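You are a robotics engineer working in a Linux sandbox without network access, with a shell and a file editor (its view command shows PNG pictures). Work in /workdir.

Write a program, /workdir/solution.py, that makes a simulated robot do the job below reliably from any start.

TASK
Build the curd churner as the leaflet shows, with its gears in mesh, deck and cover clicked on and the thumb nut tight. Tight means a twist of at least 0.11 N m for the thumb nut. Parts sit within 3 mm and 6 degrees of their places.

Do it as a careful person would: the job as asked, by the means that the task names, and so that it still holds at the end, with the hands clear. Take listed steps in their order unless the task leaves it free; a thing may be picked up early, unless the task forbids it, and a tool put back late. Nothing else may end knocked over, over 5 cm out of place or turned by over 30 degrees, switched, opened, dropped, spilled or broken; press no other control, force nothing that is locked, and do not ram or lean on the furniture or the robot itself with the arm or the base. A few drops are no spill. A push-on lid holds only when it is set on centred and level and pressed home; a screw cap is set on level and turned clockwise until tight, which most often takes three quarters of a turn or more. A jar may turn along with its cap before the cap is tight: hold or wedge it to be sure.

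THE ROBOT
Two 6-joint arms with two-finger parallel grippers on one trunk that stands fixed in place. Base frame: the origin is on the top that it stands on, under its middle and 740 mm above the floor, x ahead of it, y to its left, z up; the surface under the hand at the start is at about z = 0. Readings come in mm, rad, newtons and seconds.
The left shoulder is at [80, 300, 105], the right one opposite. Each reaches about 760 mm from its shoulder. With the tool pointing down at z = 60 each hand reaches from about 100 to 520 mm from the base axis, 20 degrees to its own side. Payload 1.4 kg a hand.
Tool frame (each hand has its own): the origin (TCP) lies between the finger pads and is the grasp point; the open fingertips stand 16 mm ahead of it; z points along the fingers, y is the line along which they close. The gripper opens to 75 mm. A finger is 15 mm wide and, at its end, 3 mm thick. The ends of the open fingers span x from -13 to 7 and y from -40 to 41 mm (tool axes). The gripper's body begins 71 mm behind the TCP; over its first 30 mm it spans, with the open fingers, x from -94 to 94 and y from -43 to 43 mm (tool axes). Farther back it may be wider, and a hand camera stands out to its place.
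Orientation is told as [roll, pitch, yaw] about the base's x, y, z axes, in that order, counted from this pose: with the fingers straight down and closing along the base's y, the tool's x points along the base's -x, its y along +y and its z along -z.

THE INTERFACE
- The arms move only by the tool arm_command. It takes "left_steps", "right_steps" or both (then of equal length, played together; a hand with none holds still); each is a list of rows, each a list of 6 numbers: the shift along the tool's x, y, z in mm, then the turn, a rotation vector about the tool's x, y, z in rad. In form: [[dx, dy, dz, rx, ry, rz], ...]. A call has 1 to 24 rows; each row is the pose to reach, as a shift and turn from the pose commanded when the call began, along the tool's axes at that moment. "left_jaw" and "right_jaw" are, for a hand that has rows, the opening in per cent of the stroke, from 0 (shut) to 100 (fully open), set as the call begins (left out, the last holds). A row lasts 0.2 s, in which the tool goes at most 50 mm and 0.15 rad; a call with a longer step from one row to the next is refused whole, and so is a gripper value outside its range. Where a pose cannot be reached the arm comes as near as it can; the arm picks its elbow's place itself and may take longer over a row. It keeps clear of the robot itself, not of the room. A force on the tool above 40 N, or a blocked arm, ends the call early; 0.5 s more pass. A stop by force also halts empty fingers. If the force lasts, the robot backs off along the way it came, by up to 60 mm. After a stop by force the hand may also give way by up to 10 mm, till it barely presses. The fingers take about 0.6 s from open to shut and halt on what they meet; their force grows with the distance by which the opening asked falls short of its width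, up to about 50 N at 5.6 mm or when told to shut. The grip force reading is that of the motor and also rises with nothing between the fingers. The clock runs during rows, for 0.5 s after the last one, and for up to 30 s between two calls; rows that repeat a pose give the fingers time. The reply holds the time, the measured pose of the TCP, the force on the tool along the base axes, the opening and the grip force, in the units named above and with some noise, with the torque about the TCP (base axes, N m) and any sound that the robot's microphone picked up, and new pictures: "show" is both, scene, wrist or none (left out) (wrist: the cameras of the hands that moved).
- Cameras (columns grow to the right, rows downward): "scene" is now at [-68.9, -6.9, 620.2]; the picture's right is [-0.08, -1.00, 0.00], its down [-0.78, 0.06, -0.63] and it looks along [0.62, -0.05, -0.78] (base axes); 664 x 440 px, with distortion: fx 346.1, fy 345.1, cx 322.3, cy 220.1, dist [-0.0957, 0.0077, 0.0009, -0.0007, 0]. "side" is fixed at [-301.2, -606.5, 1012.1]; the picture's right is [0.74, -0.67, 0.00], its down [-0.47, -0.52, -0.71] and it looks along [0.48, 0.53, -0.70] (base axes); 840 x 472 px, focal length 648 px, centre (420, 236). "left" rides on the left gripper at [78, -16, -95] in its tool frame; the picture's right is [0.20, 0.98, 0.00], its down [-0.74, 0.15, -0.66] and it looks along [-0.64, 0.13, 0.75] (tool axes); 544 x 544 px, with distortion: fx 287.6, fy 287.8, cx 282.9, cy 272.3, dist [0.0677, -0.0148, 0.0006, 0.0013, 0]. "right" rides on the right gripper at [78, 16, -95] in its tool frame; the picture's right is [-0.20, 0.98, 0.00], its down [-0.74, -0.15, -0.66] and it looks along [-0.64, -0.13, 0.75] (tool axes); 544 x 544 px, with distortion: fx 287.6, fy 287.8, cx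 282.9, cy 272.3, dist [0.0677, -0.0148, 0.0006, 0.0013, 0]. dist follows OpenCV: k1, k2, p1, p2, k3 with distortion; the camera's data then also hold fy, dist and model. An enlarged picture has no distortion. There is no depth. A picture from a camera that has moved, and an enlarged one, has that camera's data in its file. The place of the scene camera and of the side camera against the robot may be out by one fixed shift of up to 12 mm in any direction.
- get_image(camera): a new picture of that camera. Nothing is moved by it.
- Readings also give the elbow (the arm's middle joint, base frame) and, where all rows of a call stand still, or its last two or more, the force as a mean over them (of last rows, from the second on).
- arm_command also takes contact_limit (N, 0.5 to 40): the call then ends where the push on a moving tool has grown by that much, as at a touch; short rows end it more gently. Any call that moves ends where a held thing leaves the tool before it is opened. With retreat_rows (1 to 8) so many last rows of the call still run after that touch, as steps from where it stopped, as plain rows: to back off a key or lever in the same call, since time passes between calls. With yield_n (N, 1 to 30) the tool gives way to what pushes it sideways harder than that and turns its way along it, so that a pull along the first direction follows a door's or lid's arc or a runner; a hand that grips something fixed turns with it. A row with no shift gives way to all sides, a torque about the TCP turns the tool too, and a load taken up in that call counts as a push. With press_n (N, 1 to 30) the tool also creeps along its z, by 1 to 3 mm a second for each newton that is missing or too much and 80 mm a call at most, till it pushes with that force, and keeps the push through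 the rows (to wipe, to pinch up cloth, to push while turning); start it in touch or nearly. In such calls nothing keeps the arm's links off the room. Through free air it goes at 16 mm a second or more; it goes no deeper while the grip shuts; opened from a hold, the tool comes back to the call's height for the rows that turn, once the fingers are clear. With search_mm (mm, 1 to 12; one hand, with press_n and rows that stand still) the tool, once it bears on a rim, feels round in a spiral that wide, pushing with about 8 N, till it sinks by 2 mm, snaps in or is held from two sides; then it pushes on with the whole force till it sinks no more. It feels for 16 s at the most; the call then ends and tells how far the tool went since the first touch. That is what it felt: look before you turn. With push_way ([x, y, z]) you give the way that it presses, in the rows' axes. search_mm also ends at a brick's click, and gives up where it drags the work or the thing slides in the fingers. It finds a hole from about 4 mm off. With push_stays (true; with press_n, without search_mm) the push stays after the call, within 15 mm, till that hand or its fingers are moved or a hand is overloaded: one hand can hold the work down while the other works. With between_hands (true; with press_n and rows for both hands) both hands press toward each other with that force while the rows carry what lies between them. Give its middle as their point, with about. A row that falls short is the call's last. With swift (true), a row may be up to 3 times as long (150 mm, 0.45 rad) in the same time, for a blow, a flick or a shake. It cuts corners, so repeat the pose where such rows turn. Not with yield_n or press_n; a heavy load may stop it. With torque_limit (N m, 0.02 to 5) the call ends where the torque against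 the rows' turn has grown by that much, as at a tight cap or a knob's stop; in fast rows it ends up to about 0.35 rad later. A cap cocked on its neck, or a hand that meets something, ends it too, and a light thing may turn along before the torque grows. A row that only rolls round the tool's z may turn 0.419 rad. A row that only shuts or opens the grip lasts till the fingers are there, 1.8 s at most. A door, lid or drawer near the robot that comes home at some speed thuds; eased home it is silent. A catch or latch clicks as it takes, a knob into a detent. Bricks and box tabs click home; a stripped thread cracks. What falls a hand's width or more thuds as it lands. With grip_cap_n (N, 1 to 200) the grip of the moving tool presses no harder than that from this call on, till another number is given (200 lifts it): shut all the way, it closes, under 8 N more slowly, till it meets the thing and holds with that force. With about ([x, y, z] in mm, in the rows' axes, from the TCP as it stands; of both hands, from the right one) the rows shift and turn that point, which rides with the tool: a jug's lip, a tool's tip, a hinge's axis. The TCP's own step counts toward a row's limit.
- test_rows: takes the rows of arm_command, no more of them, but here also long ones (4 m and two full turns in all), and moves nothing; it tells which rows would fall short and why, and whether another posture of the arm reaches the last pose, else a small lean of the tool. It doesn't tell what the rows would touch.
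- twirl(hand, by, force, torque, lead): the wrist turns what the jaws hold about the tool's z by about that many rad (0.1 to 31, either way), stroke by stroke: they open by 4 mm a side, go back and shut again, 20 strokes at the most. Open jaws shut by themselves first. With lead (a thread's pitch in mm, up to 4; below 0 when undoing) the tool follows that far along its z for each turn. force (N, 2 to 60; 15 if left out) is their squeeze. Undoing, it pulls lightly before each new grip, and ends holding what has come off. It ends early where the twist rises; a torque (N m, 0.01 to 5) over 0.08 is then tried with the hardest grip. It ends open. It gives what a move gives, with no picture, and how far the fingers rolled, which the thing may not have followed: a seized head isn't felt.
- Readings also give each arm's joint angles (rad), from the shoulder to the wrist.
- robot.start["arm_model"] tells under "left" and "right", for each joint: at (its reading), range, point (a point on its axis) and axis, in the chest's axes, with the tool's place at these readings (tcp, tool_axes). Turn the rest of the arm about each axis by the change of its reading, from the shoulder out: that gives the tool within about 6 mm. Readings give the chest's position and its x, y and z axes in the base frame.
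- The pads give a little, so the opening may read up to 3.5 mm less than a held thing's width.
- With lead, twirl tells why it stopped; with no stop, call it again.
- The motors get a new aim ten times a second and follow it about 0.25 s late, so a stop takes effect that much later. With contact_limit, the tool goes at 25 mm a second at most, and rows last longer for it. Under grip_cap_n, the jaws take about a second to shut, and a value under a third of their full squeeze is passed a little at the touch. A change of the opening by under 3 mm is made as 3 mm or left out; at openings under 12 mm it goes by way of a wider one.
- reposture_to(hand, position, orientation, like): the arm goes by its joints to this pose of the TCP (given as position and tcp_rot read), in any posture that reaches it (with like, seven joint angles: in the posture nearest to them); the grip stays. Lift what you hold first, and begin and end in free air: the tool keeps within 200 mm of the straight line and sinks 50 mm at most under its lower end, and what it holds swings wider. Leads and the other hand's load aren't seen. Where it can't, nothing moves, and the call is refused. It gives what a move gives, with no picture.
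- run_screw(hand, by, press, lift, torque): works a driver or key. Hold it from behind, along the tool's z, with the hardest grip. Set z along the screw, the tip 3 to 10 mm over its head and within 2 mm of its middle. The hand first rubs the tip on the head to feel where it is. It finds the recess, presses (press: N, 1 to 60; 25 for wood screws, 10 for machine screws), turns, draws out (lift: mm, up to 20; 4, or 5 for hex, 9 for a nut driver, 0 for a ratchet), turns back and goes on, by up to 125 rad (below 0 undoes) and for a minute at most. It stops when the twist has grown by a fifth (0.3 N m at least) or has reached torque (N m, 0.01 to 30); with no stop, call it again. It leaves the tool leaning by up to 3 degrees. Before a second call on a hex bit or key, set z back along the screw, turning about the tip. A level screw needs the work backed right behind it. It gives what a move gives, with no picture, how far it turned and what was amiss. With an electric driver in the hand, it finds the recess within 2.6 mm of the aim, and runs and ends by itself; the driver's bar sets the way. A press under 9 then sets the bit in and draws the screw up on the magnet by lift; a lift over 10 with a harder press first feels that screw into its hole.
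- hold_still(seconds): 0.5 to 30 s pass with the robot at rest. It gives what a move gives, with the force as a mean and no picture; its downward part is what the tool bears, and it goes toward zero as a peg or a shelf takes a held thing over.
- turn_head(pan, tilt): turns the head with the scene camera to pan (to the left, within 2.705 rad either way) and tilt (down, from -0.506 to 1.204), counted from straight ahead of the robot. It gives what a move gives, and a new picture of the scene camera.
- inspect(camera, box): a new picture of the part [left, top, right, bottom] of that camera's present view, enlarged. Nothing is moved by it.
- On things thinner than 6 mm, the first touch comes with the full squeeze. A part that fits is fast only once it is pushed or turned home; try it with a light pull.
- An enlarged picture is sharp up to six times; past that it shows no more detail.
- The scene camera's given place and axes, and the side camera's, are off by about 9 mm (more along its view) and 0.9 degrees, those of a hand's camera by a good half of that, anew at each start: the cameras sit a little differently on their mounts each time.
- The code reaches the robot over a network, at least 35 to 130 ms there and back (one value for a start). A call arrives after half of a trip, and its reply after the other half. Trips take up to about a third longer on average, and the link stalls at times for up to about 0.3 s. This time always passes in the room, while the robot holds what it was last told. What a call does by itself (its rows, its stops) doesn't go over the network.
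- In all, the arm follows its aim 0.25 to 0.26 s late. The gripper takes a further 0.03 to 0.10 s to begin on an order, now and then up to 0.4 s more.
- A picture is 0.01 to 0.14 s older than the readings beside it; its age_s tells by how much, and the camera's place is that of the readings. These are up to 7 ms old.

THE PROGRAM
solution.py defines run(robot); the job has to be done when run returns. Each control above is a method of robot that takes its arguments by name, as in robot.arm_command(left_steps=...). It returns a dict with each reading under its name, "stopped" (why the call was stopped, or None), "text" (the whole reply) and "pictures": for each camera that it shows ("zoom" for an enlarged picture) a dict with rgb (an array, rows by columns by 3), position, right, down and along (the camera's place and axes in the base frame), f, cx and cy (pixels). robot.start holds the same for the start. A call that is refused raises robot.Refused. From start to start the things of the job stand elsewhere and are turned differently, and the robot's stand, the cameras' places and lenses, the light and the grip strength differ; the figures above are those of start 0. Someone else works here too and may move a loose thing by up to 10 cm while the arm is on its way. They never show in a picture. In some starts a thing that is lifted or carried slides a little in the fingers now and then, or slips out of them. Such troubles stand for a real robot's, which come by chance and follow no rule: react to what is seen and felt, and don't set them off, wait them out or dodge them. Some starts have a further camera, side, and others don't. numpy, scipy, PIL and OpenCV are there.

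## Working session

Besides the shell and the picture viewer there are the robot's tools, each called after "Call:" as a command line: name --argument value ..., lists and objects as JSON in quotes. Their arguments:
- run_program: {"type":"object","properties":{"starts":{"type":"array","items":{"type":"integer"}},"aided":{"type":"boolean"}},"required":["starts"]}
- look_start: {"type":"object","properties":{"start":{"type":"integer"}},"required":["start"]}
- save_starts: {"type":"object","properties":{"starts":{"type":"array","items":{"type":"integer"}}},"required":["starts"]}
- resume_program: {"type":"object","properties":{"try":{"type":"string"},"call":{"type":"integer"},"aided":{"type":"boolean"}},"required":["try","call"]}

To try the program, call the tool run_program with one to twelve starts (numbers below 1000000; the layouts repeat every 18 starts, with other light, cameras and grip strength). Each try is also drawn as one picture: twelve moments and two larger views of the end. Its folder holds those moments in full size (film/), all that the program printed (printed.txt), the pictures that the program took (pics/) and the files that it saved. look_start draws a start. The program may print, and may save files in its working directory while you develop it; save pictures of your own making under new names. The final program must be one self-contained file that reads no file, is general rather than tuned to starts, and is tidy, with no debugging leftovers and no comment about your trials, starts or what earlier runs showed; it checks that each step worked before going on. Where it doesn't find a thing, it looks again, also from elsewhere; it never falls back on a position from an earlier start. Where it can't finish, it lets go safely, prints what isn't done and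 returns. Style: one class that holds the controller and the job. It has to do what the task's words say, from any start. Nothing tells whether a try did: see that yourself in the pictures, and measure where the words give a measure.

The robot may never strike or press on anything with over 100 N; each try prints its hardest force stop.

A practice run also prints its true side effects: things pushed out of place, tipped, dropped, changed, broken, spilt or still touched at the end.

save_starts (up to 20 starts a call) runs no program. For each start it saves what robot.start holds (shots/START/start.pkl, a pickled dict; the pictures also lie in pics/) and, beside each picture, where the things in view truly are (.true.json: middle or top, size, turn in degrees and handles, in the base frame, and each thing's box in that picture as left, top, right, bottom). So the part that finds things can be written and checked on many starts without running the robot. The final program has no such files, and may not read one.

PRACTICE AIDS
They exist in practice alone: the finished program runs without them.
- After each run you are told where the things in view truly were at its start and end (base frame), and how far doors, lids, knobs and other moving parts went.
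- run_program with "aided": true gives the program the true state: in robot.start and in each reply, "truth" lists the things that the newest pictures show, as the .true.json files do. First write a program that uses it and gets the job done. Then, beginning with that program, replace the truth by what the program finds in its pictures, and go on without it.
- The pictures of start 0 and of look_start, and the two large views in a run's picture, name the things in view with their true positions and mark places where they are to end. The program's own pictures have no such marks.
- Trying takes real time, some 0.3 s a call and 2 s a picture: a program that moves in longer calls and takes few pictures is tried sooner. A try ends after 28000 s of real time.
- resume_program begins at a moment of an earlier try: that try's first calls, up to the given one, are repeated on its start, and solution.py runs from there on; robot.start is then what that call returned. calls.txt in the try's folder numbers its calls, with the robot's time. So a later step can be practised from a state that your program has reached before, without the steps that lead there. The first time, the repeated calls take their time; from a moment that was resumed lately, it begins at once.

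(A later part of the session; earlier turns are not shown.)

```bash
cd /workdir; cat job.py
```

```text
from plan import *

FINE = (2.5, 2, 1.5, 1, 0.8, 0.6, 0.5, 0.4, 0.4)
SOUGHT = (DECK, JAR, BIG_GEAR, CRANK, COVER, NUT, SMALL_GEAR, BEATER)
THREAD = 6.0  # mm that the nut runs down its post, one a turn
TIGHT = 0.36  # N m, as read; the wrist's own friction makes up to 0.15 of that


def gate(height, mouth=(0, 0, 0), radius=0.0, tilt=0.0, aside=0.0, twist=0.0):
    """A place, so high above its seat, where a part has to find its way onto something.

    Where no chamfer leads it, the hole at mouth (part's frame) is offered tilted and a little aside, so that
    its low edge catches and centres it. With twist, the part is turned to and fro till it drops (degrees)."""
    return Record(height=height, mouth=np.array(mouth, float), radius=radius, tilt=np.radians(tilt), aside=aside,
                  twist=np.radians(twist))


def step(kind, place, over, gates, yaws=(0,), stray=0):
    """A step of the leaflet, in the jar's frame.

    over: the height above its seat at which the part is free to move sideways; yaws: how it may be turned there;
    stray: how far it may turn by itself afterwards (degrees)."""
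    return Record(kind=kind, place=place, over=over, gates=gates, yaws=np.radians(yaws),
                  stray=np.radians(stray), clicks=kind is DECK or kind is COVER, part=None, seat=None)


def leaflet():
    """The steps in their order. The yaws are those at which the gears' teeth fall between each other."""
    sides = [(pin, phase + np.arange(0, 360, 30)) for pin, phase in zip(PINS, (17.24, 12.76))]
    return [*(step(BEATER, (*pin, 7), 69, [gate(14)], yaws, 45) for pin, yaws in sides),
            step(DECK, (0, 0, 64.1), 33, [gate(19.6), gate(5.5, (0, 0, 0), 62, 1.8, 1.8)]),
            *(step(SMALL_GEAR, (*pin, 74.6), 24, [gate(15.5, twist=10)], yaws, 15) for pin, yaws in sides),
            step(BIG_GEAR, (*POST, 74.6), 62, [gate(55.5), gate(45.5), gate(8, twist=3)],
                 np.array([0, 4, 9, 13, 17, 22]) * 360 / 26, 30),
            step(COVER, (0, 0, 89.8), 48,
                 [gate(25.6), gate(14.8, (*POST, 4.4), 9, 6.5, 0.9), gate(4.4, (*POST, 0), twist=1.2)]),
            step(CRANK, (*POST, 109.05), 28, [gate(10.8, (0, 0, 0), 8, 8, 0.9, 4)], stray=25),
            step(NUT, (*POST, 126.4), 12, [gate(3.7)], np.arange(0, 360, 15))]


class Trouble(Exception):
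    """Something did not go as planned."""


def read_pose(reply, hand):
    return frame(reply[hand + '_position'], Rotation.from_euler('xyz', reply[hand + '_tcp_rot']).as_matrix() @ DOWN)


class Churner:
    """Builds the churner. Poses are 4 x 4 matrices in mm, in a base frame that is set right by the work board."""

    def __init__(self, robot):
        self.robot, self.reply, self.heard = robot, robot.start, ''
        self.arms = [new_arm(robot.start, hand) for hand in ('left', 'right')]
        self.lenses = dict(robot.start['pictures'])
        for arm in self.arms:
            arm.ordered = read_pose(robot.start, arm.hand)
            arm.mount = inverse(arm.ordered) @ as_view(self.lenses[arm.hand]).read
            arm.joints, arm.sag, arm.stick = joints_for(arm, arm.ordered), np.zeros(6), STICTION.copy()
            arm.side, arm.held, arm.watching = np.sign(arm.points[0, 1]), None, False
        self.steps, self.loose, self.jar, self.board, self.tight = leaflet(), [], None, None, False
        self.heading, self.tried = np.zeros(3), []
        self.take(robot.start)

    # Moving the arms

    def ask(self, control, **arguments):
        try:
            return getattr(self.robot, control)(**arguments)
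        except self.robot.Refused as refusal:
            raise Trouble('%s was refused: %s' % (control, refusal))

    def take(self, reply):
        """Take in the readings of a reply."""
        self.reply = reply
        self.heard += ''.join(line for line in reply['text'].split('\n') if line.startswith('heard'))
        if reply.get('stopped'): self.note('STOPPED', reply['stopped'][:90])  # dev
        if 'heard' in reply['text']: self.note([line for line in reply['text'].split('\n') if line.startswith('heard')][0])  # dev
        for arm in self.arms:
            joints = joints_for(arm, read_pose(reply, arm.hand))
            moved = np.where(np.abs(joints - arm.joints) > 0.003, joints - arm.joints, 0)
            arm.ways = np.where(moved != 0, np.sign(moved), arm.ways)
            forget(arm, np.linalg.norm(moved))
            arm.joints, arm.opening = joints, reply[arm.hand + '_opening']

    def tool(self, arm):
        return true_tool(arm, arm.joints)

    def other(self, arm):
        return self.arms[arm is self.arms[0]]

    def reposture(self, arm, joints):
        """Give the arm an absolute aim, so that its commanded pose is known."""
        goal = chain(arm, np.clip(joints, *(arm.limits + [[0.04], [-0.04]])))[0]
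        angles = Rotation.from_matrix(goal[:3, :3] @ DOWN).as_euler('xyz')
        self.take(self.ask('reposture_to', hand=arm.hand, position=goal[:3, 3].tolist(), orientation=angles.tolist()))
        arm.ordered = goal

    def drive(self, arm, aims, opening=None, **options):
        """Send the joints' aims as rows. Returns whether they ended at the torque asked; other stops are trouble."""
        if not np.isfinite(aims).all():
            raise Trouble('the %s hand cannot reach its goal' % arm.hand)
        poses, longest = [arm.ordered], np.array([45, 0.14]) * (2.5 if options.get('swift') else 1)
        for aim in aims:
            last, step = poses[-1], offset(chain(arm, np.clip(aim, *(arm.limits + [[0.04], [-0.04]])))[0], poses[-1])
            count = int((np.linalg.norm(step.reshape(2, 3), axis=1) / longest).max()) + 1
            poses += [nudged(last, step * part / count) for part in range(1, count + 1)]
        if opening is not None:
            options[arm.hand + '_jaw'] = float(np.clip(opening / 0.75, 0, 100))
        for first in range(1, len(poses), 24):
            steps = [inverse(arm.ordered) @ pose for pose in poses[first:first + 24]]
            options[arm.hand + '_steps'] = [[*step[:3, 3].tolist(), *rotvec(step).tolist()] for step in steps]
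            self.take(self.ask('arm_command', **options))
            arm.ordered, why = arm.ordered @ steps[-1], self.reply['stopped']
            if 'out of reach' in self.reply['text']:
                self.note('SHORT', [line for line in self.reply['text'].split('\n') if 'out of reach' in line][0][-110:])  # dev
                arm.ordered = read_pose(self.reply, arm.hand)
                self.reposture(arm, joints_for(arm, poses[first - 1]))
                raise Trouble('the %s hand does not get through' % arm.hand)
            if why:
                arm.ordered = read_pose(self.reply, arm.hand)
                self.reposture(arm, arm.joints + arm.sag)
                if 'torque grew' in why:
                    return True
                raise Trouble(why)
        return False

    def follow(self, arm, path, free=True, pushes=0, **options):
        """Lead the joints' readings along a path, making up for their sag and friction; pushes add to the aims."""
        wanted, ways, aims = arm.joints, np.zeros(6), []
        for joints in path:
            moving = ~(np.abs(joints - wanted) < 0.0012)
            ways = np.where(moving, np.sign(joints - wanted), ways)
            wanted = np.where(moving, joints, wanted)
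            aims.append(wanted + arm.sag + ways * arm.stick)
        stopped = self.drive(arm, np.array(aims) + pushes, **options)
        if free:
            short = np.clip(wanted - arm.joints, -0.012, 0.012) * np.abs(ways)
            arm.sag = np.clip(arm.sag + 0.3 * short, -0.05, 0.05)
            arm.stick = np.clip(arm.stick + 0.12 * short * ways, 0.4 * STICTION, 3 * STICTION)
        return stopped

    def swing(self, arm, goal, **options):
        """Move all joints evenly to their goal, easing in and out."""
        count = int(np.abs((goal - arm.joints) * [1, 1, 1, 0.8, 0.7, 0.6]).max() / 0.055) + 4
        parts = (1 - np.cos(np.linspace(0, np.pi, count + 1)[1:])) / 2
        self.follow(arm, arm.joints + np.outer(parts, goal - arm.joints), **options)

    def glide(self, arm, goal, pace=8.0, **options):
        """Move the tool straight to its true goal, by about so many mm a row, leaning where the wrist needs it."""
        start = self.tool(arm)
        step = offset(goal, start)
        count = int(max(np.linalg.norm(step[:3]), 150 * np.linalg.norm(step[3:])) / pace) + 2
        tools = [eased(arm, nudged(start, step * part)) for part in np.sin(np.linspace(0, np.pi / 2, count + 1)[1:])]
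        self.follow(arm, readings_for(arm, np.array(tools), arm.joints), **options)

    def home_in(self, arm, goal, point, allowed=(0.5, 0.5, 1.2, 0.01, 0.01, 0.012), tries=4):
        """Bring the tool to its goal, judged at a point in the tool's frame, by moving as few joints as serve."""
        for _ in range(tries):
            miss = offset(goal @ frame(point), self.tool(arm) @ frame(point)) / allowed
            if np.abs(miss).max() < 1:
                break
            tool, points, axes = chain(arm, arm.joints)
            slopes = (np.c_[np.cross(axes, carry(tool, point) - points), axes] / allowed).T
            choices = []
            for code in range(1, 64):
                used = slopes * (code >> np.arange(6) & 1)
                step = np.linalg.solve(used.T @ used + 1e-6 * np.eye(6), used.T @ miss)
                if not (np.abs(step[used.any(0)]) < 0.0013).any():
                    choices.append((np.sum((miss - used @ step) ** 2) + np.sum((0.0018 * used) ** 2), code, step))
            if choices:
                self.follow(arm, [arm.joints + min(choices)[2]] * 2)

    def route(self, arm, start, goal, opening):
        """The lowest clear way between two poses, as the two raised poses between which the joints move evenly."""
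        load = carry(arm.grip, skin(arm.held.kind)) if arm.held else np.zeros((0, 3))
        balls = np.r_[hand_balls(arm, opening), finger_balls(opening / 2), finger_balls(0),
                      np.c_[load, np.full(len(load), 2)]]
        things = self.obstacles(arm.held) + [self.board] + [body(UNKNOWN, self.board.pose)] * bool(self.missing())
        best = Record(gap=3, ends=None)
        for room, height in product((8, 35, 70), np.arange(min(start[2, 3], goal[2, 3]), 320, 10)):
            ends = np.array([aloft(arm, pose, height, opening, room) for pose in (start, goal)])
            first, last = readings_for(arm, ends, arm.joints)
            if np.isfinite(last - first).all():
                path = np.linspace(first, last, int(np.abs(last - first).max() / 0.03) + 2)
                tools = [true_tool(arm, joints) for joints in path]
                for pose, step in zip((start, goal), map(offset, ends, (start, goal))):
                    tools += [nudged(pose, step * part) for part in (0.25, 0.5, 0.75) if np.hypot(*step[:2]) > 1]
                gap = min(clearance(np.array(tools), balls, things).min(), self_gap(arm, path, opening, load).min() + 8)
                if gap > best.gap + 0.1:
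                    best = Record(gap=gap, ends=ends)
                if gap > 14:
                    break
        if best.ends is None:
            raise Trouble('there is no clear way for the %s hand' % arm.hand)
        if best.gap < 14: self.note('ROUTE', best.gap)  # dev
        return best.ends

    def travel(self, arm, goal, opening=None):
        """Go up as far as needed, across, and down to a goal."""
        start, arm.watching = self.tool(arm), False
        first, last = self.route(arm, start, goal, max(arm.opening, opening or 0))
        if np.linalg.norm(offset(first, start)[:3]) > 1:
            self.glide(arm, first, 12)
        self.swing(arm, readings_for(arm, last, arm.joints), opening=opening)
        if np.linalg.norm(offset(last, goal)[:3]) > 1:
            self.glide(arm, goal, 10)

    def park(self, arm):
        """Take a hand out of the way and out of sight."""
        rest = joints_for(arm, pointing([-20, 600 * arm.side, 230], 1.83 * arm.side, 0.45))
        if np.abs(arm.joints - rest).max() > 0.1:
            if self.board is None:
                self.swing(arm, rest)
            else:
                self.travel(arm, true_tool(arm, rest))

    def watch(self, arm):
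        """Bring a free hand to where its camera sees the jar from the side."""
        if not arm.watching:
            place = self.jar.pose[:3, 3] + [0, 230 * arm.side, 160]
            self.travel(arm, eased(arm, pointing(place, -arm.side * np.pi / 2, 0.45)), 75)
            arm.watching = True

    def jaws(self, arm, opening):
        self.drive(arm, [joints_for(arm, arm.ordered)] * 4, opening=opening)

    def press(self, arm, force, point):
        """Push straight down through a point with so many newtons, and ease off again."""
        lead = force * lead_for_push(arm, arm.joints, point)
        lead += arm.stick * np.clip(lead / arm.stick, -1, 1)
        rest = arm.joints + arm.sag
        self.drive(arm, rest + np.outer([0.2, 0.4, 0.6, 0.8, 1, 1], lead))
        self.note('press', force, self.reply[arm.hand + '_contact_force'])  # dev
        self.drive(arm, rest + np.outer([0.6, 0.3, 0.1], lead))
        forget(arm, force / 20)

    # Seeing

    def enlarge(self, camera, box):
        """An enlarged picture of a box, given in shares of the camera's view."""
        size = np.tile(self.lenses[camera]['rgb'].shape[1::-1], 2)
        return self.ask('inspect', camera=camera, box=np.round(box * size).astype(int).tolist())['pictures']['zoom']

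    def zoom(self, camera, sights, margin):
        """An enlarged picture around some lines of sight (camera axes), with a margin in radians."""
        lens = self.lenses[camera]
        size = np.array(lens['rgb'].shape[1::-1])
        matrix = np.array([[lens['f'], 0, lens['cx']], [0, lens.get('fy', lens['f']), lens['cy']], [0, 0, 1]])
        flat = np.clip(sights[:, :2] / np.maximum(sights[:, 2:], 1e-3), -1.3, 1.3)
        pixels = cv2.projectPoints(np.c_[flat, np.ones(len(flat))], np.zeros(3), np.zeros(3), matrix,
                                   np.array(lens.get('dist', np.zeros(5)), float))[0][:, 0]
        low, high = (pixels.min(0) - margin * lens['f']) / size, (pixels.max(0) + margin * lens['f']) / size
        half = np.clip((high - low).max(), 1 / 6, 1) / 2
        centre = np.clip((low + high) / 2, half, 1 - half)
        return self.enlarge(camera, np.r_[centre - half, centre + half])

    def mosaic(self, camera, lefts, tops, share, focal):
        boxes = [np.array([left, top, left + share, top + share]) for top in tops for left in lefts]
        return stitched([self.enlarge(camera, box) for box in boxes], focal)

    def panorama(self):
        """A sharp view of the whole work top."""
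        return as_view(self.mosaic('scene', np.linspace(0, 0.7, 4), (0.29, 0.53), 0.3, 1100), self.head)

    def scene_view(self, things):
        points = np.concatenate([carry(thing.pose, thing.shape.points) for thing in things])
< truncated lines 268-655 >
...t_goal(arm, *self.restings(thing), 30)
        self.note('SETDOWN', goal[:3, 3], np.degrees(tilt_of(goal)))  # dev
        self.park(self.other(arm))
        self.travel(arm, raised(goal, 25) @ inverse(arm.grip))
        self.glide(arm, raised(goal, 4) @ inverse(arm.grip))
        self.glide(arm, raised(goal, -2.5) @ inverse(arm.grip), 2, free=False)
        thing.pose = goal
        self.release(arm, thing, arm.width + 16)
        if tilt_of(goal) > 0.1:
            self.take_stock()

    def offered(self, arm, step, height, mouth=(0, 0, 0), aside=0.0, tilt=0.0, yaw=0.0):
        """The tool's pose that holds a part over its seat: shifted and tilted toward the arm, and turned."""
        part = raised(self.jar.pose @ step.seat, height)
        centre = carry(part, mouth)
        inward = unit((arm.points[0] - centre) * [1, 1, 0])
        return (frame(aside * inward) @ spin(tilt * np.cross(Z, inward), centre) @ spin(yaw * Z, centre) @ part
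                @ inverse(arm.grip))

    def height(self, arm, step):
        """How high the held part is over its seat."""
        self.note('off', offset(self.tool(arm) @ arm.grip, self.jar.pose @ step.seat) * [1, 1, 1, 57, 57, 57])  # dev
        return (self.tool(arm) @ arm.grip)[2, 3] - (self.jar.pose @ step.seat)[2, 3]

    def line_up(self, arm, step, gate):
        """Bring the held part just over a gate, by looking and correcting."""
        def goal():
            height = gate.height + 2.5 + gate.radius * gate.tilt
            return self.offered(arm, step, height, gate.mouth, gate.aside, gate.tilt)

        self.glide(arm, raised(goal(), 1), 5)
        for _ in range(3):
            self.look_at_jar(arm)
            mouth = carry(arm.grip, gate.mouth)
            miss = np.linalg.norm((carry(goal(), mouth) - carry(self.tool(arm), mouth))[:2])
            self.home_in(arm, goal(), mouth)
            self.height(arm, step)  # dev
            if miss < 3:
                break

    def feel(self, arm, step, gate, rows):
        """Lead the held part at a gate. A row is its height over the gate, its shift toward the arm, the shares of
        the gate's tilt and twist, and the forces downward and away from the arm."""
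        tools = [self.offered(arm, step, max(gate.height + height, -0.5), gate.mouth, aside, tilt * gate.tilt,
                              twist * gate.twist) for height, aside, tilt, twist, _, _ in rows]
        mouth = carry(self.tool(arm) @ arm.grip, gate.mouth)
        outward = unit((mouth - arm.points[0]) * [1, 1, 0])
        pushes = [lead_for_push(arm, arm.joints, mouth, away * outward - down * Z) for *_, down, away in rows]
        self.follow(arm, readings_for(arm, np.array(tools), arm.joints), False, np.array(pushes))

    def enter(self, arm, step, gate):
        """Lower the held part through a gate under a light push."""
        dip, parts = gate.radius * gate.tilt, np.linspace(0.2, 1, 5)
        rows = [(height, gate.aside, 1, 0, down, 0) for height, down in ((dip + 1, 0), (dip - 0.5, 0), (-1, 0.5), (-2, 1))]
        if gate.tilt:
            rows += [(-2 - part, gate.aside - (gate.aside + 3) * part, 1, 0, 2, 1.5 * part) for part in (*parts, 1)]
            rows += [(-3 - 2 * part, 1.5 * part - 3, 1 - part, 0, 2 + 2 * part, 1.5 - 0.75 * part) for part in parts]
        else:
            rows.append((-3.5, 0, 0, 0, 1.5, 0))
        self.feel(arm, step, gate, rows + [(-5, 0, 0, 0, 2, 0)])
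        if gate.twist and self.height(arm, step) > gate.height - 2.5:
            self.feel(arm, step, gate, [(-5, 0, 0, part, 2, 0) for part in (0.5, 1, 0.5, 0, -0.5, -1, -0.5, 0)])

    def push_home(self, arm, step):
        """Press the held part into its seat; one that clicks, ever harder till it does. Returns whether it is home."""
        self.glide(arm, self.offered(arm, step, -1), 2.5, free=False)
        for force in (23, 28, 33) if step.clicks else (3,):
            self.press(arm, force, (self.tool(arm) @ arm.grip)[:3, 3])
            if step.clicks and 'snap' in self.heard:
                return True
            if self.height(arm, step) > 2 + step.clicks:
                return False
        return not step.clicks

    def insert(self, arm, step):
        """Bring the held part into its seat; a click or the depth that it reaches tells that it is there."""
        step.seat = inverse(self.jar.pose) @ self.best_goal(arm, *self.seats(step), step.over)
        self.travel(arm, self.offered(arm, step, step.over + 4))
        self.watch(self.other(arm))
        if step.over > step.gates[0].height + 15:
            self.look_at_jar(arm)
            self.glide(arm, self.offered(arm, step, step.over))
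        gates, last = step.gates, step.gates[-1].height
        for _ in range(5 + len(gates)):
            self.snap()  # dev
            self.line_up(arm, step, gates[0])
            self.enter(arm, step, gates[0])
            through = self.height(arm, step) < max(last - 3, last / 2) or step.clicks and len(gates) == 1
            if through and self.push_home(arm, step):
                return
            gates = [gate for gate in step.gates if gate.height < self.height(arm, step) + 3] or step.gates[-1:]
        raise Trouble('the %s does not go in' % step.kind.name)

    def mount(self, step, part):
        """Count a part as being in its seat."""
        step.part, part.pose = part, self.jar.pose @ step.seat
        self.loose = [thing for thing in self.loose if thing is not part]

    def advance(self, step):
        """Carry a step's part once: into its seat, or to where it can be taken better."""
        arm = next((arm for arm in self.arms if arm.held), None) or self.fetch(step)
        if not arm.chances:
            return self.set_down(arm)
        arm.chances -= 1
        self.insert(arm, step)
        self.mount(step, arm.held)
        if step.kind is NUT:
            arm.held = None
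            return self.tighten(arm, step)
        if step.kind is CRANK:
            step.seat = frame(step.place)
            self.glide(arm, self.offered(arm, step, 0), 3, free=False)
        self.release(arm, step.part, arm.width + 8)
        if (self.check_seat(arm, step) or 0) > 2.5 and not step.clicks:
            step.part = None
            raise Trouble('the %s sits too high' % step.kind.name)
        if step.kind is COVER:
            self.check_seat(arm, self.step_of(BIG_GEAR))

    def holds_on_nut(self, arm, step):
        """The poses in which an arm can hold the nut on its post, in clockwise order."""
        centre = carry(self.jar.pose @ step.seat, 8 * Z)
        way = centre - arm.points[0]
        tools = np.array([pointing(centre, np.arctan2(way[1], way[0]) + yaw, 0.46) @ frame(Z * (6 - TIP))
                          for yaw in np.linspace(1.3, -1.3, 41)])
        return tools[np.isfinite(strain(arm, tools))]

    def wind(self, arm, tool, centre, angles, **options):
        """Turn the nut clockwise from a pose of the tool, pressing on it so that the jar stays.

        Returns whether the turn was stopped, and the twist at its end."""
        tools = np.array([spin(-Z * angle, centre) @ tool for angle in angles])
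        path = readings_for(arm, tools[:max(1, np.isfinite(strain(arm, tools)).cumprod().sum())], arm.joints)
        pushes = np.array([11 * lead_for_push(arm, joints, centre) for joints in path])
        return self.follow(arm, path, False, pushes, **options), self.reply[arm.hand + '_wrist_torque'][2]

    def stroke(self, arm, step):
        """Grip the nut and run it down as far as the wrist goes; where it resists, twist it. Returns if it is tight."""
        tool, centre = self.tool(arm), carry(self.jar.pose @ step.seat, 8 * Z)
        self.follow(arm, [arm.joints] * 4, False, np.outer([0, 0, 6, 11], lead_for_push(arm, arm.joints, centre)),
                    opening=0)
        if abs(arm.opening - 24.6) > 1.5:
            raise Trouble('the fingers have missed the thumb nut')
        stopped, twist = self.wind(arm, tool, centre, np.arange(1, 22) * 0.125, torque_limit=0.15)
        turns = wrapped(yaw_of(tool @ inverse(self.tool(arm))) - 1) / (2 * np.pi) + 1 / (2 * np.pi)
        step.seat[2, 3] = max(step.seat[2, 3] - turns, step.place[2] - THREAD)
        self.note('stroke', turns, step.seat[2, 3], stopped, twist, self.tool(arm)[2, 3], arm.opening)  # dev
        if stopped or twist > 0.2:
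            tool = self.tool(arm)
            for count in range(1, 9):
                twist = self.wind(arm, tool, centre, 0.03 * (count + np.array([-0.5, 0, 0, 0])))[1]
                self.note('twist', twist)  # dev
                if twist > TIGHT or count > 1 and twist < 0.17:
                    break
        return twist > TIGHT

    def tighten(self, arm, step):
        """Turn the nut, which is between the fingers, stroke by stroke till it is tight."""
        for count in range(34):
            self.tight = self.stroke(arm, step)
            if self.tight:
                self.drive(arm, [arm.joints + arm.sag] * 2)
                self.release(arm, step.part, 38)
                return self.check_nut(arm, step)
            tools = self.holds_on_nut(arm, step)
            nearest = np.linalg.norm(tools - self.tool(arm), axis=(1, 2)).argmin()
            tools = tools[np.linspace(nearest, 0, nearest // 4 + 2).round().astype(int)]
            self.follow(arm, [arm.joints, *readings_for(arm, tools, arm.joints)], opening=38, swift=True)
            if count % 5 == 1:
                self.check_nut(arm, step)
                self.glide(arm, self.holds_on_nut(arm, step)[0])
        raise Trouble('the thumb nut does not get tight')

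    def check_nut(self, arm, step):
        """See how far the nut has come down its post."""
        height = self.check_seat(arm, step) or 0
        step.seat = raised(step.seat, height)
        if self.tight and step.seat[2, 3] > step.place[2] - THREAD + 2:
            self.tight = False
            raise Trouble('the thumb nut is stuck above its seat')

    def return_to_nut(self, step):
        arm = max(self.arms, key=lambda arm: len(self.holds_on_nut(arm, step)))
        self.travel(arm, above(self.holds_on_nut(arm, step)[0], step.part), 38)
        self.watch(self.other(arm))
        self.check_nut(arm, step)
        self.glide(arm, self.holds_on_nut(arm, step)[0])
        self.tighten(arm, step)

    def point_crank(self):
        """The crank turns freely; if it no longer points as the leaflet shows, lead it back by its knob."""
        step, arm = self.step_of(CRANK), min(self.arms, key=lambda arm: arm.watching)
        for _ in range(4):
            self.check_seat(arm, step)
            self.note('crank', np.degrees(yaw_of(step.seat)))  # dev
            if abs(yaw_of(step.seat)) < 0.045:
                return
            grips = grips_of(step.part, True)
            grips.costs[grips.pinches[:, 0] == 0] = np.inf
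            plan = self.best_carry(step.part, grips, self.jar.pose @ frame(step.place)[None], np.zeros(1), 20, None)
            if not plan:
                break
            arm = plan.arm
            self.watch(self.other(arm))
            self.travel(arm, above(plan.tool, step.part), plan.width + 16)
            self.check_seat(arm, step)
            self.glide(arm, step.part.pose @ plan.grip)
            self.home_in(arm, step.part.pose @ plan.grip, carry(inverse(plan.grip), plan.pinch))
            self.jaws(arm, 0)
            step.seat = frame(step.place)
            self.glide(arm, self.jar.pose @ step.seat @ plan.grip, 1.5, free=False)
            self.release(arm, step.part, plan.width + 8)
        raise Trouble('the crank stays turned aside')

    # The job

    def take_stock(self, step=None):
        """Find the churner and the loose parts anew; the part of the given step may have stayed on the churner."""
        self.jar, self.loose = None, [arm.held for arm in self.arms if arm.held]
        for arm in self.arms:
            self.park(arm)
            if arm.held:
                arm.held.pose = self.tool(arm) @ arm.grip
        self.survey(self.panorama(), True)
        if step and step.seat is not None and self.jar and any(kind is step.kind for kind in self.missing()):
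            for arm in self.arms:
                self.watch(arm)
            height = self.check_seat(self.arms[0], step)
            if height is not None:
                self.loose.append(body(step.kind, raised(self.jar.pose @ step.seat, height)))
                if height < 2 and not step.clicks:
                    self.mount(step, self.loose[-1])
        self.search()

    def recover(self, step):
        """Let go of what is no longer carried, and see where everything is."""
        for arm in self.arms:
            if arm.held and step.clicks and 'snap' in self.heard:
                self.mount(step, arm.held)
                arm.held = None
            if not arm.held or arm.opening < arm.width - 5:
                arm.held = None
                self.jaws(arm, arm.opening + 14)
        self.take_stock(step)

    def carry_out(self, step):
        """Work at a step till it is done, picking up again after each trouble."""
        troubled = False
        for _ in range(9):
            try:
                if troubled:
                    self.recover(step)
                    troubled = False
                self.snap()  # dev
                if not step.part:
                    self.advance(step)
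                elif step.kind is NUT and not self.tight:
                    self.return_to_nut(step)
                if step.part and (step.kind is not NUT or self.tight):
                    return
            except Trouble as trouble:
                print('Trying again: %s.' % trouble)
                self.note('TROUBLE', str(trouble)[:110])  # dev
                self.quota(step)  # dev
                troubled = True
        raise Trouble('the %s could not be fitted' % step.kind.name)

    def clear_away(self):
        """Put down what is held, and take the hands away."""
        for arm in self.arms:
            try:
                if arm.held and arm.opening > arm.width - 5:
                    self.set_down(arm)
                else:
                    arm.held = None
                    self.jaws(arm, arm.opening + 14)
                self.park(arm)
            except Trouble as trouble:
                print('The %s hand stays where it is: %s.' % (arm.hand, trouble))

    def build(self):
        try:
            if self.board is None:  # dev
                self.get_ready()
            for step in self.steps:
                self.carry_out(step)
            self.snap()  # dev
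            self.point_crank()
            print('The churner is built and its thumb nut is tight.')
        except Trouble as trouble:
            undone = [step.kind.name for step in self.steps if not step.part] + ['tightening the nut'] * (not self.tight)
            print('Giving up: %s. Not done: %s.' % (trouble, ', '.join(undone) or 'pointing the crank'))
        self.clear_away()
```

```bash
cd /workdir; sed -n 266,470p job.py
```

```text
    def scene_view(self, things):
        points = np.concatenate([carry(thing.pose, thing.shape.points) for thing in things])
        return as_view(self.zoom('scene', carry(inverse(self.head.pose), points), 0.03), self.head)

    def hand_view(self, arm, thing, rig=None, margin=0.04):
        """A hand's view of a thing; its camera stands fixed unless a rig is given."""
        rig = rig or rig_at(self.tool(arm) @ true_mount(arm))
        doubt = 0 if rig.info is None else np.trace(np.linalg.inv(rig.info)[3:, 3:]) ** 0.5
        sights = carry(inverse(rig.pose) @ thing.pose, thing.kind.hull)
        return as_view(self.zoom(arm.hand, sights, margin + 2 * doubt), rig)

    def hand_rig(self, arm):
        """The hand's camera, as loose as the arm's errors are in doubt."""
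        forget(arm, 0.05)
        camera, slopes = camera_slopes(arm, arm.joints)
        return rig_at(camera, np.linalg.inv(slopes @ arm.doubt @ slopes.T), slopes=slopes)

    def things(self, *but):
        churner = [self.jar] + [step.part for step in self.steps if step.part] if self.jar else []
        return [thing for thing in churner + self.loose + self.pegs if not any(thing is other for other in but)]

    def obstacles(self, *but):
        backdrop = body(BACKDROP, self.board.pose @ frame((0, 160, -BOARD_TOP), turn(-X * 0.5)))
        return self.things(*but) + [body(STOCK, self.board.pose), backdrop]

    def blinds(self, *but):
        """All that may hide something: the things, and the robot itself."""
        hands = [blind(shape, self.tool(arm)) for arm in self.arms
                 for shape in (fingers(arm.opening, FINGER), HOUSING, BRACKET)]
        return self.things(*but) + hands + [blind(limbs(arm)) for arm in self.arms]

    def casing(self):
        """The jar with what is clicked onto it, as one kind of thing."""
        parts = [body(JAR, frame())] + [body(step.kind, step.seat) for step in self.steps if step.part and step.clicks]
        shape = merged(parts, frame())
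        return Record(**{**vars(JAR), 'shape': shape, 'hull': shape.points, 'mark': (0, 0, 45 if parts[1:] else 6)})

    def place_jar(self, pose):
        self.jar, self.heading = body(JAR, levelled(pose, BOARD_TOP)), pose[:3, 0]
        for step in self.steps:
            if step.part:
                step.part.pose = self.jar.pose @ step.seat

    def missing(self):
        """The kinds of the things whose places are not known, one for each thing."""
        counts = [sum(step.kind is kind and not step.part for step in self.steps) + (kind is JAR and not self.jar)
                  - sum(thing.kind is kind for thing in self.loose) for kind in SOUGHT]
        return [kind for kind, count in zip(SOUGHT, counts) for _ in range(count)]

    def get_bearings(self):
        """Turn the head to the work, and set its camera right by the board. Returns its view of the work top."""
        self.take(self.ask('turn_head', pan=0.08, tilt=0.98))
        self.lenses['scene'], self.head = self.reply['pictures']['scene'], None
        view = self.panorama()
        self.head, fits = view.rig, []
        for rise in (0, -20, 20):
            self.head.pose = raised(view.read, rise)
            rough = find_board(view)
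            for shift in (0, -8, 8):
                board = loosen(body(BOARD, frame(shift * X) @ rough), [200, 200, 0.01], [0.001, 0.001, 20])
                self.head.pose = view.read
                loosen(self.head, 12, 0.9).pose = raised(view.read, rise)
                settle([view], [board], (16, 14, 12, 10, 8, 6, 5, 4, 3, 2, 1.5, 1, 1))
                fits.append((agreement(view, board)[0], board, self.head.pose))
        share, board, self.head.pose = max(fits, key=lambda fit: fit[0])
        self.note('board', share, [100 * fit[0] for fit in fits], offset(self.head.pose, view.read) * [1, 1, 1, 57, 57, 57])  # dev
        if share < 0.25:
            raise Trouble('the work board is not seen')
        self.board, self.head.info, board.info = board, None, None
        self.pegs = [body(PEG, board.pose @ frame((*peg, 0))) for peg in PEGS]
        return view

    def survey(self, view, fallen):
        """Seek the missing things in a view of the work top; after trouble, also as they may lie after a fall."""
        masks, free = colour_masks(view, self.board), work_area(view)
        for sought in self.missing():
            blinds = self.blinds(*self.pegs)
            for part in blinds:
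                free &= 1 - cv2.dilate(silhouette(view, part), np.ones((7, 7)))
            looks = self.casing() if sought is JAR else sought
            share, thing = best_candidate(view, looks, masks[sought.colour] & free, self.board, blinds, fallen)
            self.note('found', sought.name, share, *([] if thing is None else [middle(thing), np.degrees(tilt_of(thing.pose))]))  # dev
            if share > 0.5 and sought is JAR:
                self.place_jar(thing.pose @ spin(Z * np.pi * (thing.pose[:3, 0] @ self.heading < 0)))
            elif share > 0.5:
                self.loose.append(thing)
        self.show([view], self.things(), 'survey', 0)  # dev

    def search(self):
        """Seek what the head does not see with the hands' cameras."""
        for bearing in (-0.4, 0.4, -1.1):
            for arm in self.arms:
                if self.missing() and arm.held is None:
                    place = arm.points[0] * [1, 1, 0] + turn(Z * bearing * arm.side) @ [200, 0, 190]
                    self.travel(arm, eased(arm, pointing(place, bearing * arm.side)), 75)
                    picture = self.mosaic(arm.hand, (0, 0.45), (0, 0.45), 0.55, 520)
                    self.survey(as_view(picture, rig_at(self.tool(arm) @ true_mount(arm))), True)
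                    self.park(arm)
        if self.missing():
            raise Trouble('the %s is not found' % self.missing()[0].name)

    def find_fingers(self, arm):
        """Learn how the hand's camera sits on the hand from where it sees the open fingers."""
        mount, slopes = true_mount(arm), np.eye(len(arm.errors))[MOUNT]
        rig = rig_at(mount, np.linalg.inv(arm.doubt[MOUNT, MOUNT]))
        tips, sight = body(kind('fingers', fingers(75), []), frame()), unit(TIP * Z - mount[:3, 3])
        view = as_view(self.zoom(arm.hand, carry(inverse(mount), fingers(75, FINGER[3:]).points), 0.1), rig)
        seen = matches(view, tips, [frame(sight * depth) for depth in range(-16, 17, 4)], 16, (), 0.8)
        share = place_camera(view, tips, seen[:5], FINE)
        self.show([view], [tips], 'fingers', offset(rig.pose, mount) * [1, 1, 1, 57, 57, 57])  # dev
        if share > 0.5:
            learn(arm, slopes, offset(rig.pose, mount), rig.doubt)
        return share > 0.5

    def find_arm(self, arm):
        """Learn an arm's errors from where its camera sees everything on the board."""
        world = body(kind('world', merged([self.board, *self.things()], self.board.pose), []), self.board.pose)
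        world.kind.hull, rig = JAR.hull, self.hand_rig(arm)
        view = as_view(self.enlarge(arm.hand, np.array([0, 0, 1, 1])), rig)
        hand = [blind(fingers(arm.opening, FINGER), self.tool(arm))]
        draws = np.random.default_rng(0).normal(size=(30, 6)) @ np.linalg.cholesky(np.linalg.inv(rig.info)).T
        poses = [rig.guess @ inverse(nudged(rig.guess, draw)) @ world.pose for draw in [np.zeros(6), *draws]]
        seen = matches(view, world, poses, 35, hand, 3)
        share = place_camera(view, world, seen[:5], (10, 8, 6, 5, 4, 3, *FINE[:6]), riders=hand)
        hand = [blind(hand[0].shape, rig.pose @ inverse(true_mount(arm)))]
        settle([view], [loosen(world, 0.7, 0.15)], FINE[3:], hand)
        self.show([view], [world], 'world', offset(rig.pose, rig.guess) * [1, 1, 1, 57, 57, 57], hand)  # dev
        if share > 0.55:
            learn(arm, rig.slopes, offset(rig.pose, rig.guess), rig.doubt)
        return share > 0.55

    def get_ready(self):
        """Clear the view, find everything, and learn how each arm differs from its readings."""
        for arm in self.arms:
            for x, y in ((380, 300), (300, 500), (150, 550)):
                joints = joints_for(arm, pointing([x, y * arm.side, 175], np.arctan2((y - 300) * arm.side, x - 80), 0.3))
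                self.reposture(arm, joints)
                self.jaws(arm, 75)
                if self.find_fingers(arm):
                    break
            else:
                raise Trouble('the %s hand does not see its fingers' % arm.hand)
            self.park(arm)
        self.survey(self.get_bearings(), False)
        centre = (self.jar or self.board).pose[:3, 3]
        for arm in self.arms:
            way, seen = unit((centre - arm.points[0]) * [1, 1, 0]), 0
            for back, height, yaw in ((60, 170, 0), (60, 140, 0.8), (60, 140, -0.8), (120, 170, -0.4), (120, 170, 0.4),
                                      (170, 150, 0)):
                if seen < 3:
                    tool = pointing(centre - back * way + height * Z, np.arctan2(way[1], way[0]) + yaw, 0.2)
                    self.swing(arm, readings_for(arm, eased(arm, tool), arm.joints))
                    seen += self.find_arm(arm)
            if not seen:
                raise Trouble('the %s hand does not find its place' % arm.hand)
            self.park(arm)
        self.search()

    def check_grip(self, arm):
        """Measure how the held thing sits between the fingers. Returns it."""
        thing, tool = arm.held, self.tool(arm)
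        if arm.opening < arm.width - 5:
            raise Trouble('the %s has slipped out of the hand' % thing.kind.name)
        pinch, axis = carry(arm.grip, arm.pinch), arm.grip[:3, 2]
        thing.pose = tool @ frame(-pinch[1] * Y) @ spin(np.cross(axis, unit(axis * [1, 0, 1])), pinch) @ arm.grip
        across, axis = tool[:3, 1], thing.pose[:3, 2]
        site = frame(carry(thing.pose, arm.pinch), np.c_[np.cross(across, axis), across, axis])
        expected, blinds, fits = thing.pose, self.blinds(thing), []
        for reach, slide, angles in ((6, 2, np.linspace(-0.12, 0.12, 5)), (18, 8, np.linspace(-0.48, 0.48, 13))):
            thing.pose = expected
            loosen(thing, [slide, 0.25, slide], [0.5, 2 * slide, 5], site)
            view = self.hand_view(arm, thing, margin=reach / 150)
            poses = [site @ spin(Y * angle) @ inverse(site) @ expected for angle in angles]
            seen = matches(view, thing, poses, reach, blinds, 0.6)[:slide // 2]
            fits.append((place_thing(view, thing, seen, FINE, blinds), thing.pose, thing.doubt))
            if fits[-1][0] > 0.52:
                break
        share, thing.pose, thing.doubt = max(fits, key=lambda fit: fit[0])
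        if thing.kind is SMALL_GEAR and abs(yaw_of(inverse(expected) @ thing.pose)) > 0.12:
            resolve_aliases([view], thing, FINE[3:], blinds)
        thing.info = None
        self.record([arm], [view], None, (), [thing], blinds)  # dev
        self.show([view], [thing], 'grip', offset(inverse(tool) @ thing.pose, arm.grip) * [1, 1, 1, 57, 57, 57], blinds)  # dev
        if share < 0.35:
            thing.pose, arm.chances = expected, 0
            raise Trouble('the %s is not seen in the hand' % thing.kind.name)
        arm.grip = inverse(tool) @ thing.pose
        return thing

    def look(self, arms, thing, parts=(), reach=8):
        """Measure a resting thing, made of the given parts, and what the first hand holds; learn the arms' errors."""
        held = [self.check_grip(arms[0])] if arms[0].held else []
        blinds, flat = self.blinds(thing, *parts), tilt_of(thing.pose) < 0.03 and thing.pose[2, 3] < BOARD_TOP + 3
        before = thing.pose = levelled(thing.pose, ground(self.board, thing.pose[:3, 3])) if flat else thing.pose
        loosen(thing, [2, 2, 0.1 if flat else 1.5], [0.05, 0.05, 3] if flat else 5, frame(middle(thing)))
        turned = [spin(Z * angle, middle(thing)) for angle in (0, -0.06, 0.06)]
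        scene = self.scene_view([thing, *held])
        share = place_thing(scene, thing, [before], FINE[3:], blinds)
        if share < 0.65:
            seen = matches(scene, thing, [pose @ before for pose in turned], reach, blinds)
            share = place_thing(scene, thing, [thing.pose, *seen], FINE[2:], blinds)
        if share < 0.4 or agreement(scene, thing, blinds)[1] < 25:
            thing.pose, share = before, 0
        views, fixed = [self.hand_view(arm, thing, self.hand_rig(arm)) for arm in arms], body(thing.kind, thing.pose)
        rigs, covered = [view.rig for view in views], any(part.kind is DECK for part in held)
```

```bash
cd /workdir; sed -n 470,660p job.py
```

```text
        rigs, covered = [view.rig for view in views], any(part.kind is DECK for part in held)
        for view in views[covered:]:
            seen = matches(view, fixed, [pose @ fixed.pose for pose in turned], reach, blinds, 0.8)
            place_camera(view, fixed, [fixed.pose, *seen[:2]], FINE[2:], blinds)
        for part in held:
            if covered:
                outside = [Record(**{**vars(view), 'rig': rig_at(view.rig.pose)}) for view in [scene, *views[1:]]]
                seen = loosen(body(part.kind, part.pose), 3, 1)
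                settle(outside, [seen], (5, 4, 3, *FINE[:5]), self.blinds(part))
                rigs[0].pose = seen.pose @ inverse(part.pose) @ rigs[0].guess
            part.info, part.rides = np.linalg.inv(part.doubt), rigs[0]
            part.guess, part.pose = part.pose, rigs[0].pose @ inverse(rigs[0].guess) @ part.pose
        views += [scene] if held or share else []
        settle(views, [thing, *held], FINE[2:], blinds)
        if thing.kind.aliases:
            resolve_aliases(views, thing, FINE[3:], blinds)
        self.record(arms, views, thing, parts, held, blinds)  # dev
        self.show(views, [thing, *held], 'look', np.r_[offset(rigs[0].pose, rigs[0].guess) * [1, 1, 1, 57, 57, 57], offset(thing.pose, before)[[0, 1, 2, 5]] * [1, 1, 1, 57]], blinds)  # dev
        for part in (thing, *held):
            part.info = part.rides = None
        if support(views, thing, blinds) < 0.38:
            raise Trouble('the %s is not where it was' % thing.kind.name)
        for arm, rig in zip(arms, rigs):
            learn(arm, rig.slopes, offset(rig.pose, rig.guess), rig.doubt)
        for part in held:
            arms[0].grip = inverse(self.tool(arms[0])) @ part.pose

    def look_at_jar(self, arm):
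        whole, other = body(self.casing(), self.jar.pose), self.other(arm)
        parts = [self.jar] + [step.part for step in self.steps if step.part and step.clicks]
        self.look([arm] + [other] * other.watching, whole, parts)
        self.place_jar(whole.pose)

    def check_seat(self, arm, step):
        """Measure how a step's part sits on the churner, with the other hand watching.

        Returns how high it is above its seat, or None if it is not seen there."""
        self.look_at_jar(arm)
        seated, blinds = body(step.kind, self.jar.pose @ step.seat), self.blinds(step.part)
        views = [self.hand_view(each, seated, margin=0.08) for each in (arm, self.other(arm))]
        views.append(self.scene_view([seated]))
        turns = np.linspace(-step.stray, step.stray, 2 * int(step.stray / 0.06) + 1)
        guesses = sorted((body(step.kind, seated.pose @ spin(Z * angle)) for angle in turns),
                         key=lambda guess: -support(views, guess, blinds))[:3]
        guesses += [body(step.kind, raised(seated.pose, gate.height)) for gate in step.gates]
        for guess in guesses:
            settle(views, [loosen(guess, [0.3, 0.3, 2], [0.3, 0.3, 3])], FINE, blinds)
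        shares = [support(views, guess, blinds) for guess in guesses]
        best = inverse(seated.pose) @ guesses[np.argmax(shares)].pose
        self.show(views, [guesses[np.argmax(shares)]], 'seat', np.r_[offset(best, frame()) * [1, 1, 1, 57, 57, 57], np.array(shares) * 100], blinds)  # dev
        if max(shares) < 0.35:
            return None
        step.seat = step.seat @ spin(Z * yaw_of(best))
        self.place_jar(self.jar.pose)
        return best[2, 3]

    # Planning

    def seats(self, step):
        """The poses that a part may have in its seat, and what speaks against each."""
        yaws, costs = step.yaws, np.zeros(len(step.yaws))
        if step.kind is SMALL_GEAR:
            beater = next(other for other in self.steps if other.place[:2] == step.place[:2])
            costs = 30 * np.abs(wrapped(yaws - yaw_of(beater.seat), np.pi / 2))
        if step.kind is CRANK:
            yaws = yaws + wrapped(yaw_of(self.step_of(BIG_GEAR).seat), np.pi / 3)
        return np.array([self.jar.pose @ frame(step.place, turn(Z * yaw)) for yaw in yaws]), costs

    def step_of(self, kind):
        return next(step for step in self.steps if step.kind is kind)

    def restings(self, thing):
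        """Poses in which a thing may be let go on the board, the more upright the better, and their costs."""
        spots = carry(self.board.pose, [(x, y, 0) for x in range(-320, 321, 20) for y in range(-100, 101, 20)])
        others, tilt, goals, costs = self.obstacles(thing), tilt_of(thing.pose), [], []
        room, points = np.minimum(gaps(spots + 8 * Z, others), gaps(spots + 50 * Z, others) - 20), skin(thing.kind)
        leans = [(lean, 8 * lean) for lean in np.radians(np.arange(0, thing.kind.drop + 1, 15))]
        if tilt > 2.3:
            leans.append((tilt - 1.3, 20))
        if 0.8 < tilt < 2.6:
            leans.append((tilt, 40))
        for arm in self.arms:
            ways = (arm.points[0] - spots) * [1, 1, 0]
            worth = 150 / np.clip(room, 1, 90) + ((np.linalg.norm(ways, axis=1) - 280) / 110) ** 2
            for _ in range(3):
                best = worth.argmin()
                for lean, cost in leans:
                    poses = resting_poses(thing, spots[best], lean)
                    averted = (1 - poses[:, :3, 2] @ unit(ways[best])) * (lean > 0.8)
                    crowded = np.array([gaps(carry(pose, points), others).min() < 8 for pose in poses])
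                    goals.append(poses[~crowded])
                    costs.append((cost + worth[best] + 12 * averted)[~crowded])
                worth[np.linalg.norm(spots - spots[best], axis=1) < 70] = 1e3
        return np.concatenate(goals), np.concatenate(costs)

    def best_carry(self, thing, grips, goals, costs, lift, last):
        """The best arm and grip to carry a thing to one of some goals, if there is any.

        The last plan is favoured, and those that were tried in vain are shunned."""
        others, picks, plans = self.obstacles(thing), thing.pose @ grips.poses, []
        for arm in self.arms:
            picking = burden(arm, picks, grips.widths + 16, others, [thing, self.board], grips.costs)
            for tried in self.tried:
                apart = np.linalg.norm((picks - tried.tool) * [0.7, 0.7, 0.7, 0.02], axis=(1, 2))
                if tried is last:
                    picking += 2 * apart + 8 * (arm is not last.arm)
                elif tried.arm is arm:
                    picking += 25 * np.exp(-4 * apart ** 2)
            slope, down = (goals[:, 2, :3] @ grips.poses[:, :3, axis].T for axis in (1, 2))
            goal, grip = np.nonzero(np.isfinite(picking) & (np.abs(slope) < 0.2) & (down < -0.45))
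            places = goals[goal] @ grips.poses[grip]
            total = picking[grip] + costs[goal] + strain(arm, raised(places, lift))
            total = burden(arm, places, grips.widths[grip] + 8, others, [self.board], total)
            if np.isfinite(total).any():
                grip = grip[total.argmin()]
                plans.append(Record(cost=total.min(), arm=arm, thing=thing, grip=grips.poses[grip], tool=picks[grip],
                                    width=grips.widths[grip], pinch=grips.pinches[grip]))
        return min(plans, key=lambda plan: plan.cost, default=None)

    def plan(self, things, step, last=None):
        """The best way to carry one of some things into its seat; failing that, to where it can be taken better."""
        for final in (True, False):
            plans = [self.best_carry(thing, grips_of(thing, True), *self.seats(step), step.over, last) if final else
                     self.best_carry(thing, grips_of(thing, False), *self.restings(thing), 30, last)
                     for thing in things if not final or tilt_of(thing.pose) < 0.8]
            if any(plans):
                return Record(**vars(min(filter(None, plans), key=lambda plan: plan.cost)), final=final)
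        raise Trouble('there is no way to take the %s' % step.kind.name)

    def best_goal(self, arm, goals, costs, lift):
        """Of some poses for the held thing, the one that suits the arm best."""
        tools = goals @ inverse(arm.grip)
        costs = burden(arm, tools, np.full(len(tools), arm.width + 8), self.obstacles(arm.held), [self.board],
                       costs + strain(arm, raised(tools, lift)))
        if not np.isfinite(costs).any():
            arm.chances = 0
            raise Trouble('the %s cannot be put in place as it is held' % arm.held.kind.name)
        return goals[costs.argmin()]

    # Handling the parts

    def fetch(self, step):
        """Take up a part for a step. Returns the arm that holds it."""
        plan = self.plan([thing for thing in self.loose if thing.kind is step.kind], step)
        thing, self.heard = plan.thing, ''
        for _ in range(3):
            self.note('STEP', step.kind.name, plan.arm.hand, plan.final, plan.cost, plan.width, np.degrees(tilt_of(plan.grip @ spin(X * np.pi))))  # dev
            last, other = plan, self.other(plan.arm)
            self.tried.append(plan)
            if not other.watching or other.side * (thing.pose[1, 3] - self.jar.pose[1, 3]) > -40:
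                self.park(other)
            self.travel(plan.arm, above(plan.tool, thing), plan.width + 16)
            self.look([plan.arm], thing)
            plan = self.plan([thing], step, last)
            if plan.arm is last.arm and plan.width == last.width and np.linalg.norm(offset(plan.tool, last.tool)[3:]) < 0.4:
                break
        else:
            raise Trouble('no grip on the %s settles' % thing.kind.name)
        arm = plan.arm
        self.glide(arm, above(plan.tool, thing))
        self.glide(arm, raised(plan.tool, 4))
        self.look([arm], thing)
        tool = min((thing.pose @ alias @ plan.grip for alias in [frame(), *thing.kind.aliases]),
                   key=lambda tool: np.linalg.norm(offset(tool, plan.tool)[3:]))
        pinch = carry(inverse(plan.grip), plan.pinch)
        self.home_in(arm, tool, pinch, (0.8, 0.8, 0.8, 0.02, 0.02, 0.03))
        self.jaws(arm, 0)
        self.note('gripped', arm.opening, plan.width)  # dev
        if abs(arm.opening + 1.5 - plan.width) > 3.5:
            raise Trouble('the fingers have missed the %s' % thing.kind.name)
        arm.held, arm.grip, arm.width = thing, inverse(self.tool(arm)) @ thing.pose, plan.width
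        arm.pinch, arm.chances, self.tried = carry(inverse(thing.pose) @ tool, pinch), 2 * plan.final, []
        self.glide(arm, raised(self.tool(arm), 20))
        self.check_grip(arm)
        return arm

    def release(self, arm, thing, opening):
        arm.held = None
        self.drive(arm, [arm.joints + arm.sag] * 4, opening=opening)
        self.glide(arm, above(self.tool(arm), thing))

    def set_down(self, arm):
        """Put the held thing on a free spot of the board, as upright as the arm can."""
        thing = arm.held
        thing.pose = self.tool(arm) @ arm.grip
        goal = self.best_goal(arm, *self.restings(thing), 30)
        self.note('SETDOWN', goal[:3, 3], np.degrees(tilt_of(goal)))  # dev
        self.park(self.other(arm))
        self.travel(arm, raised(goal, 25) @ inverse(arm.grip))
        self.glide(arm, raised(goal, 4) @ inverse(arm.grip))
        self.glide(arm, raised(goal, -2.5) @ inverse(arm.grip), 2, free=False)
```

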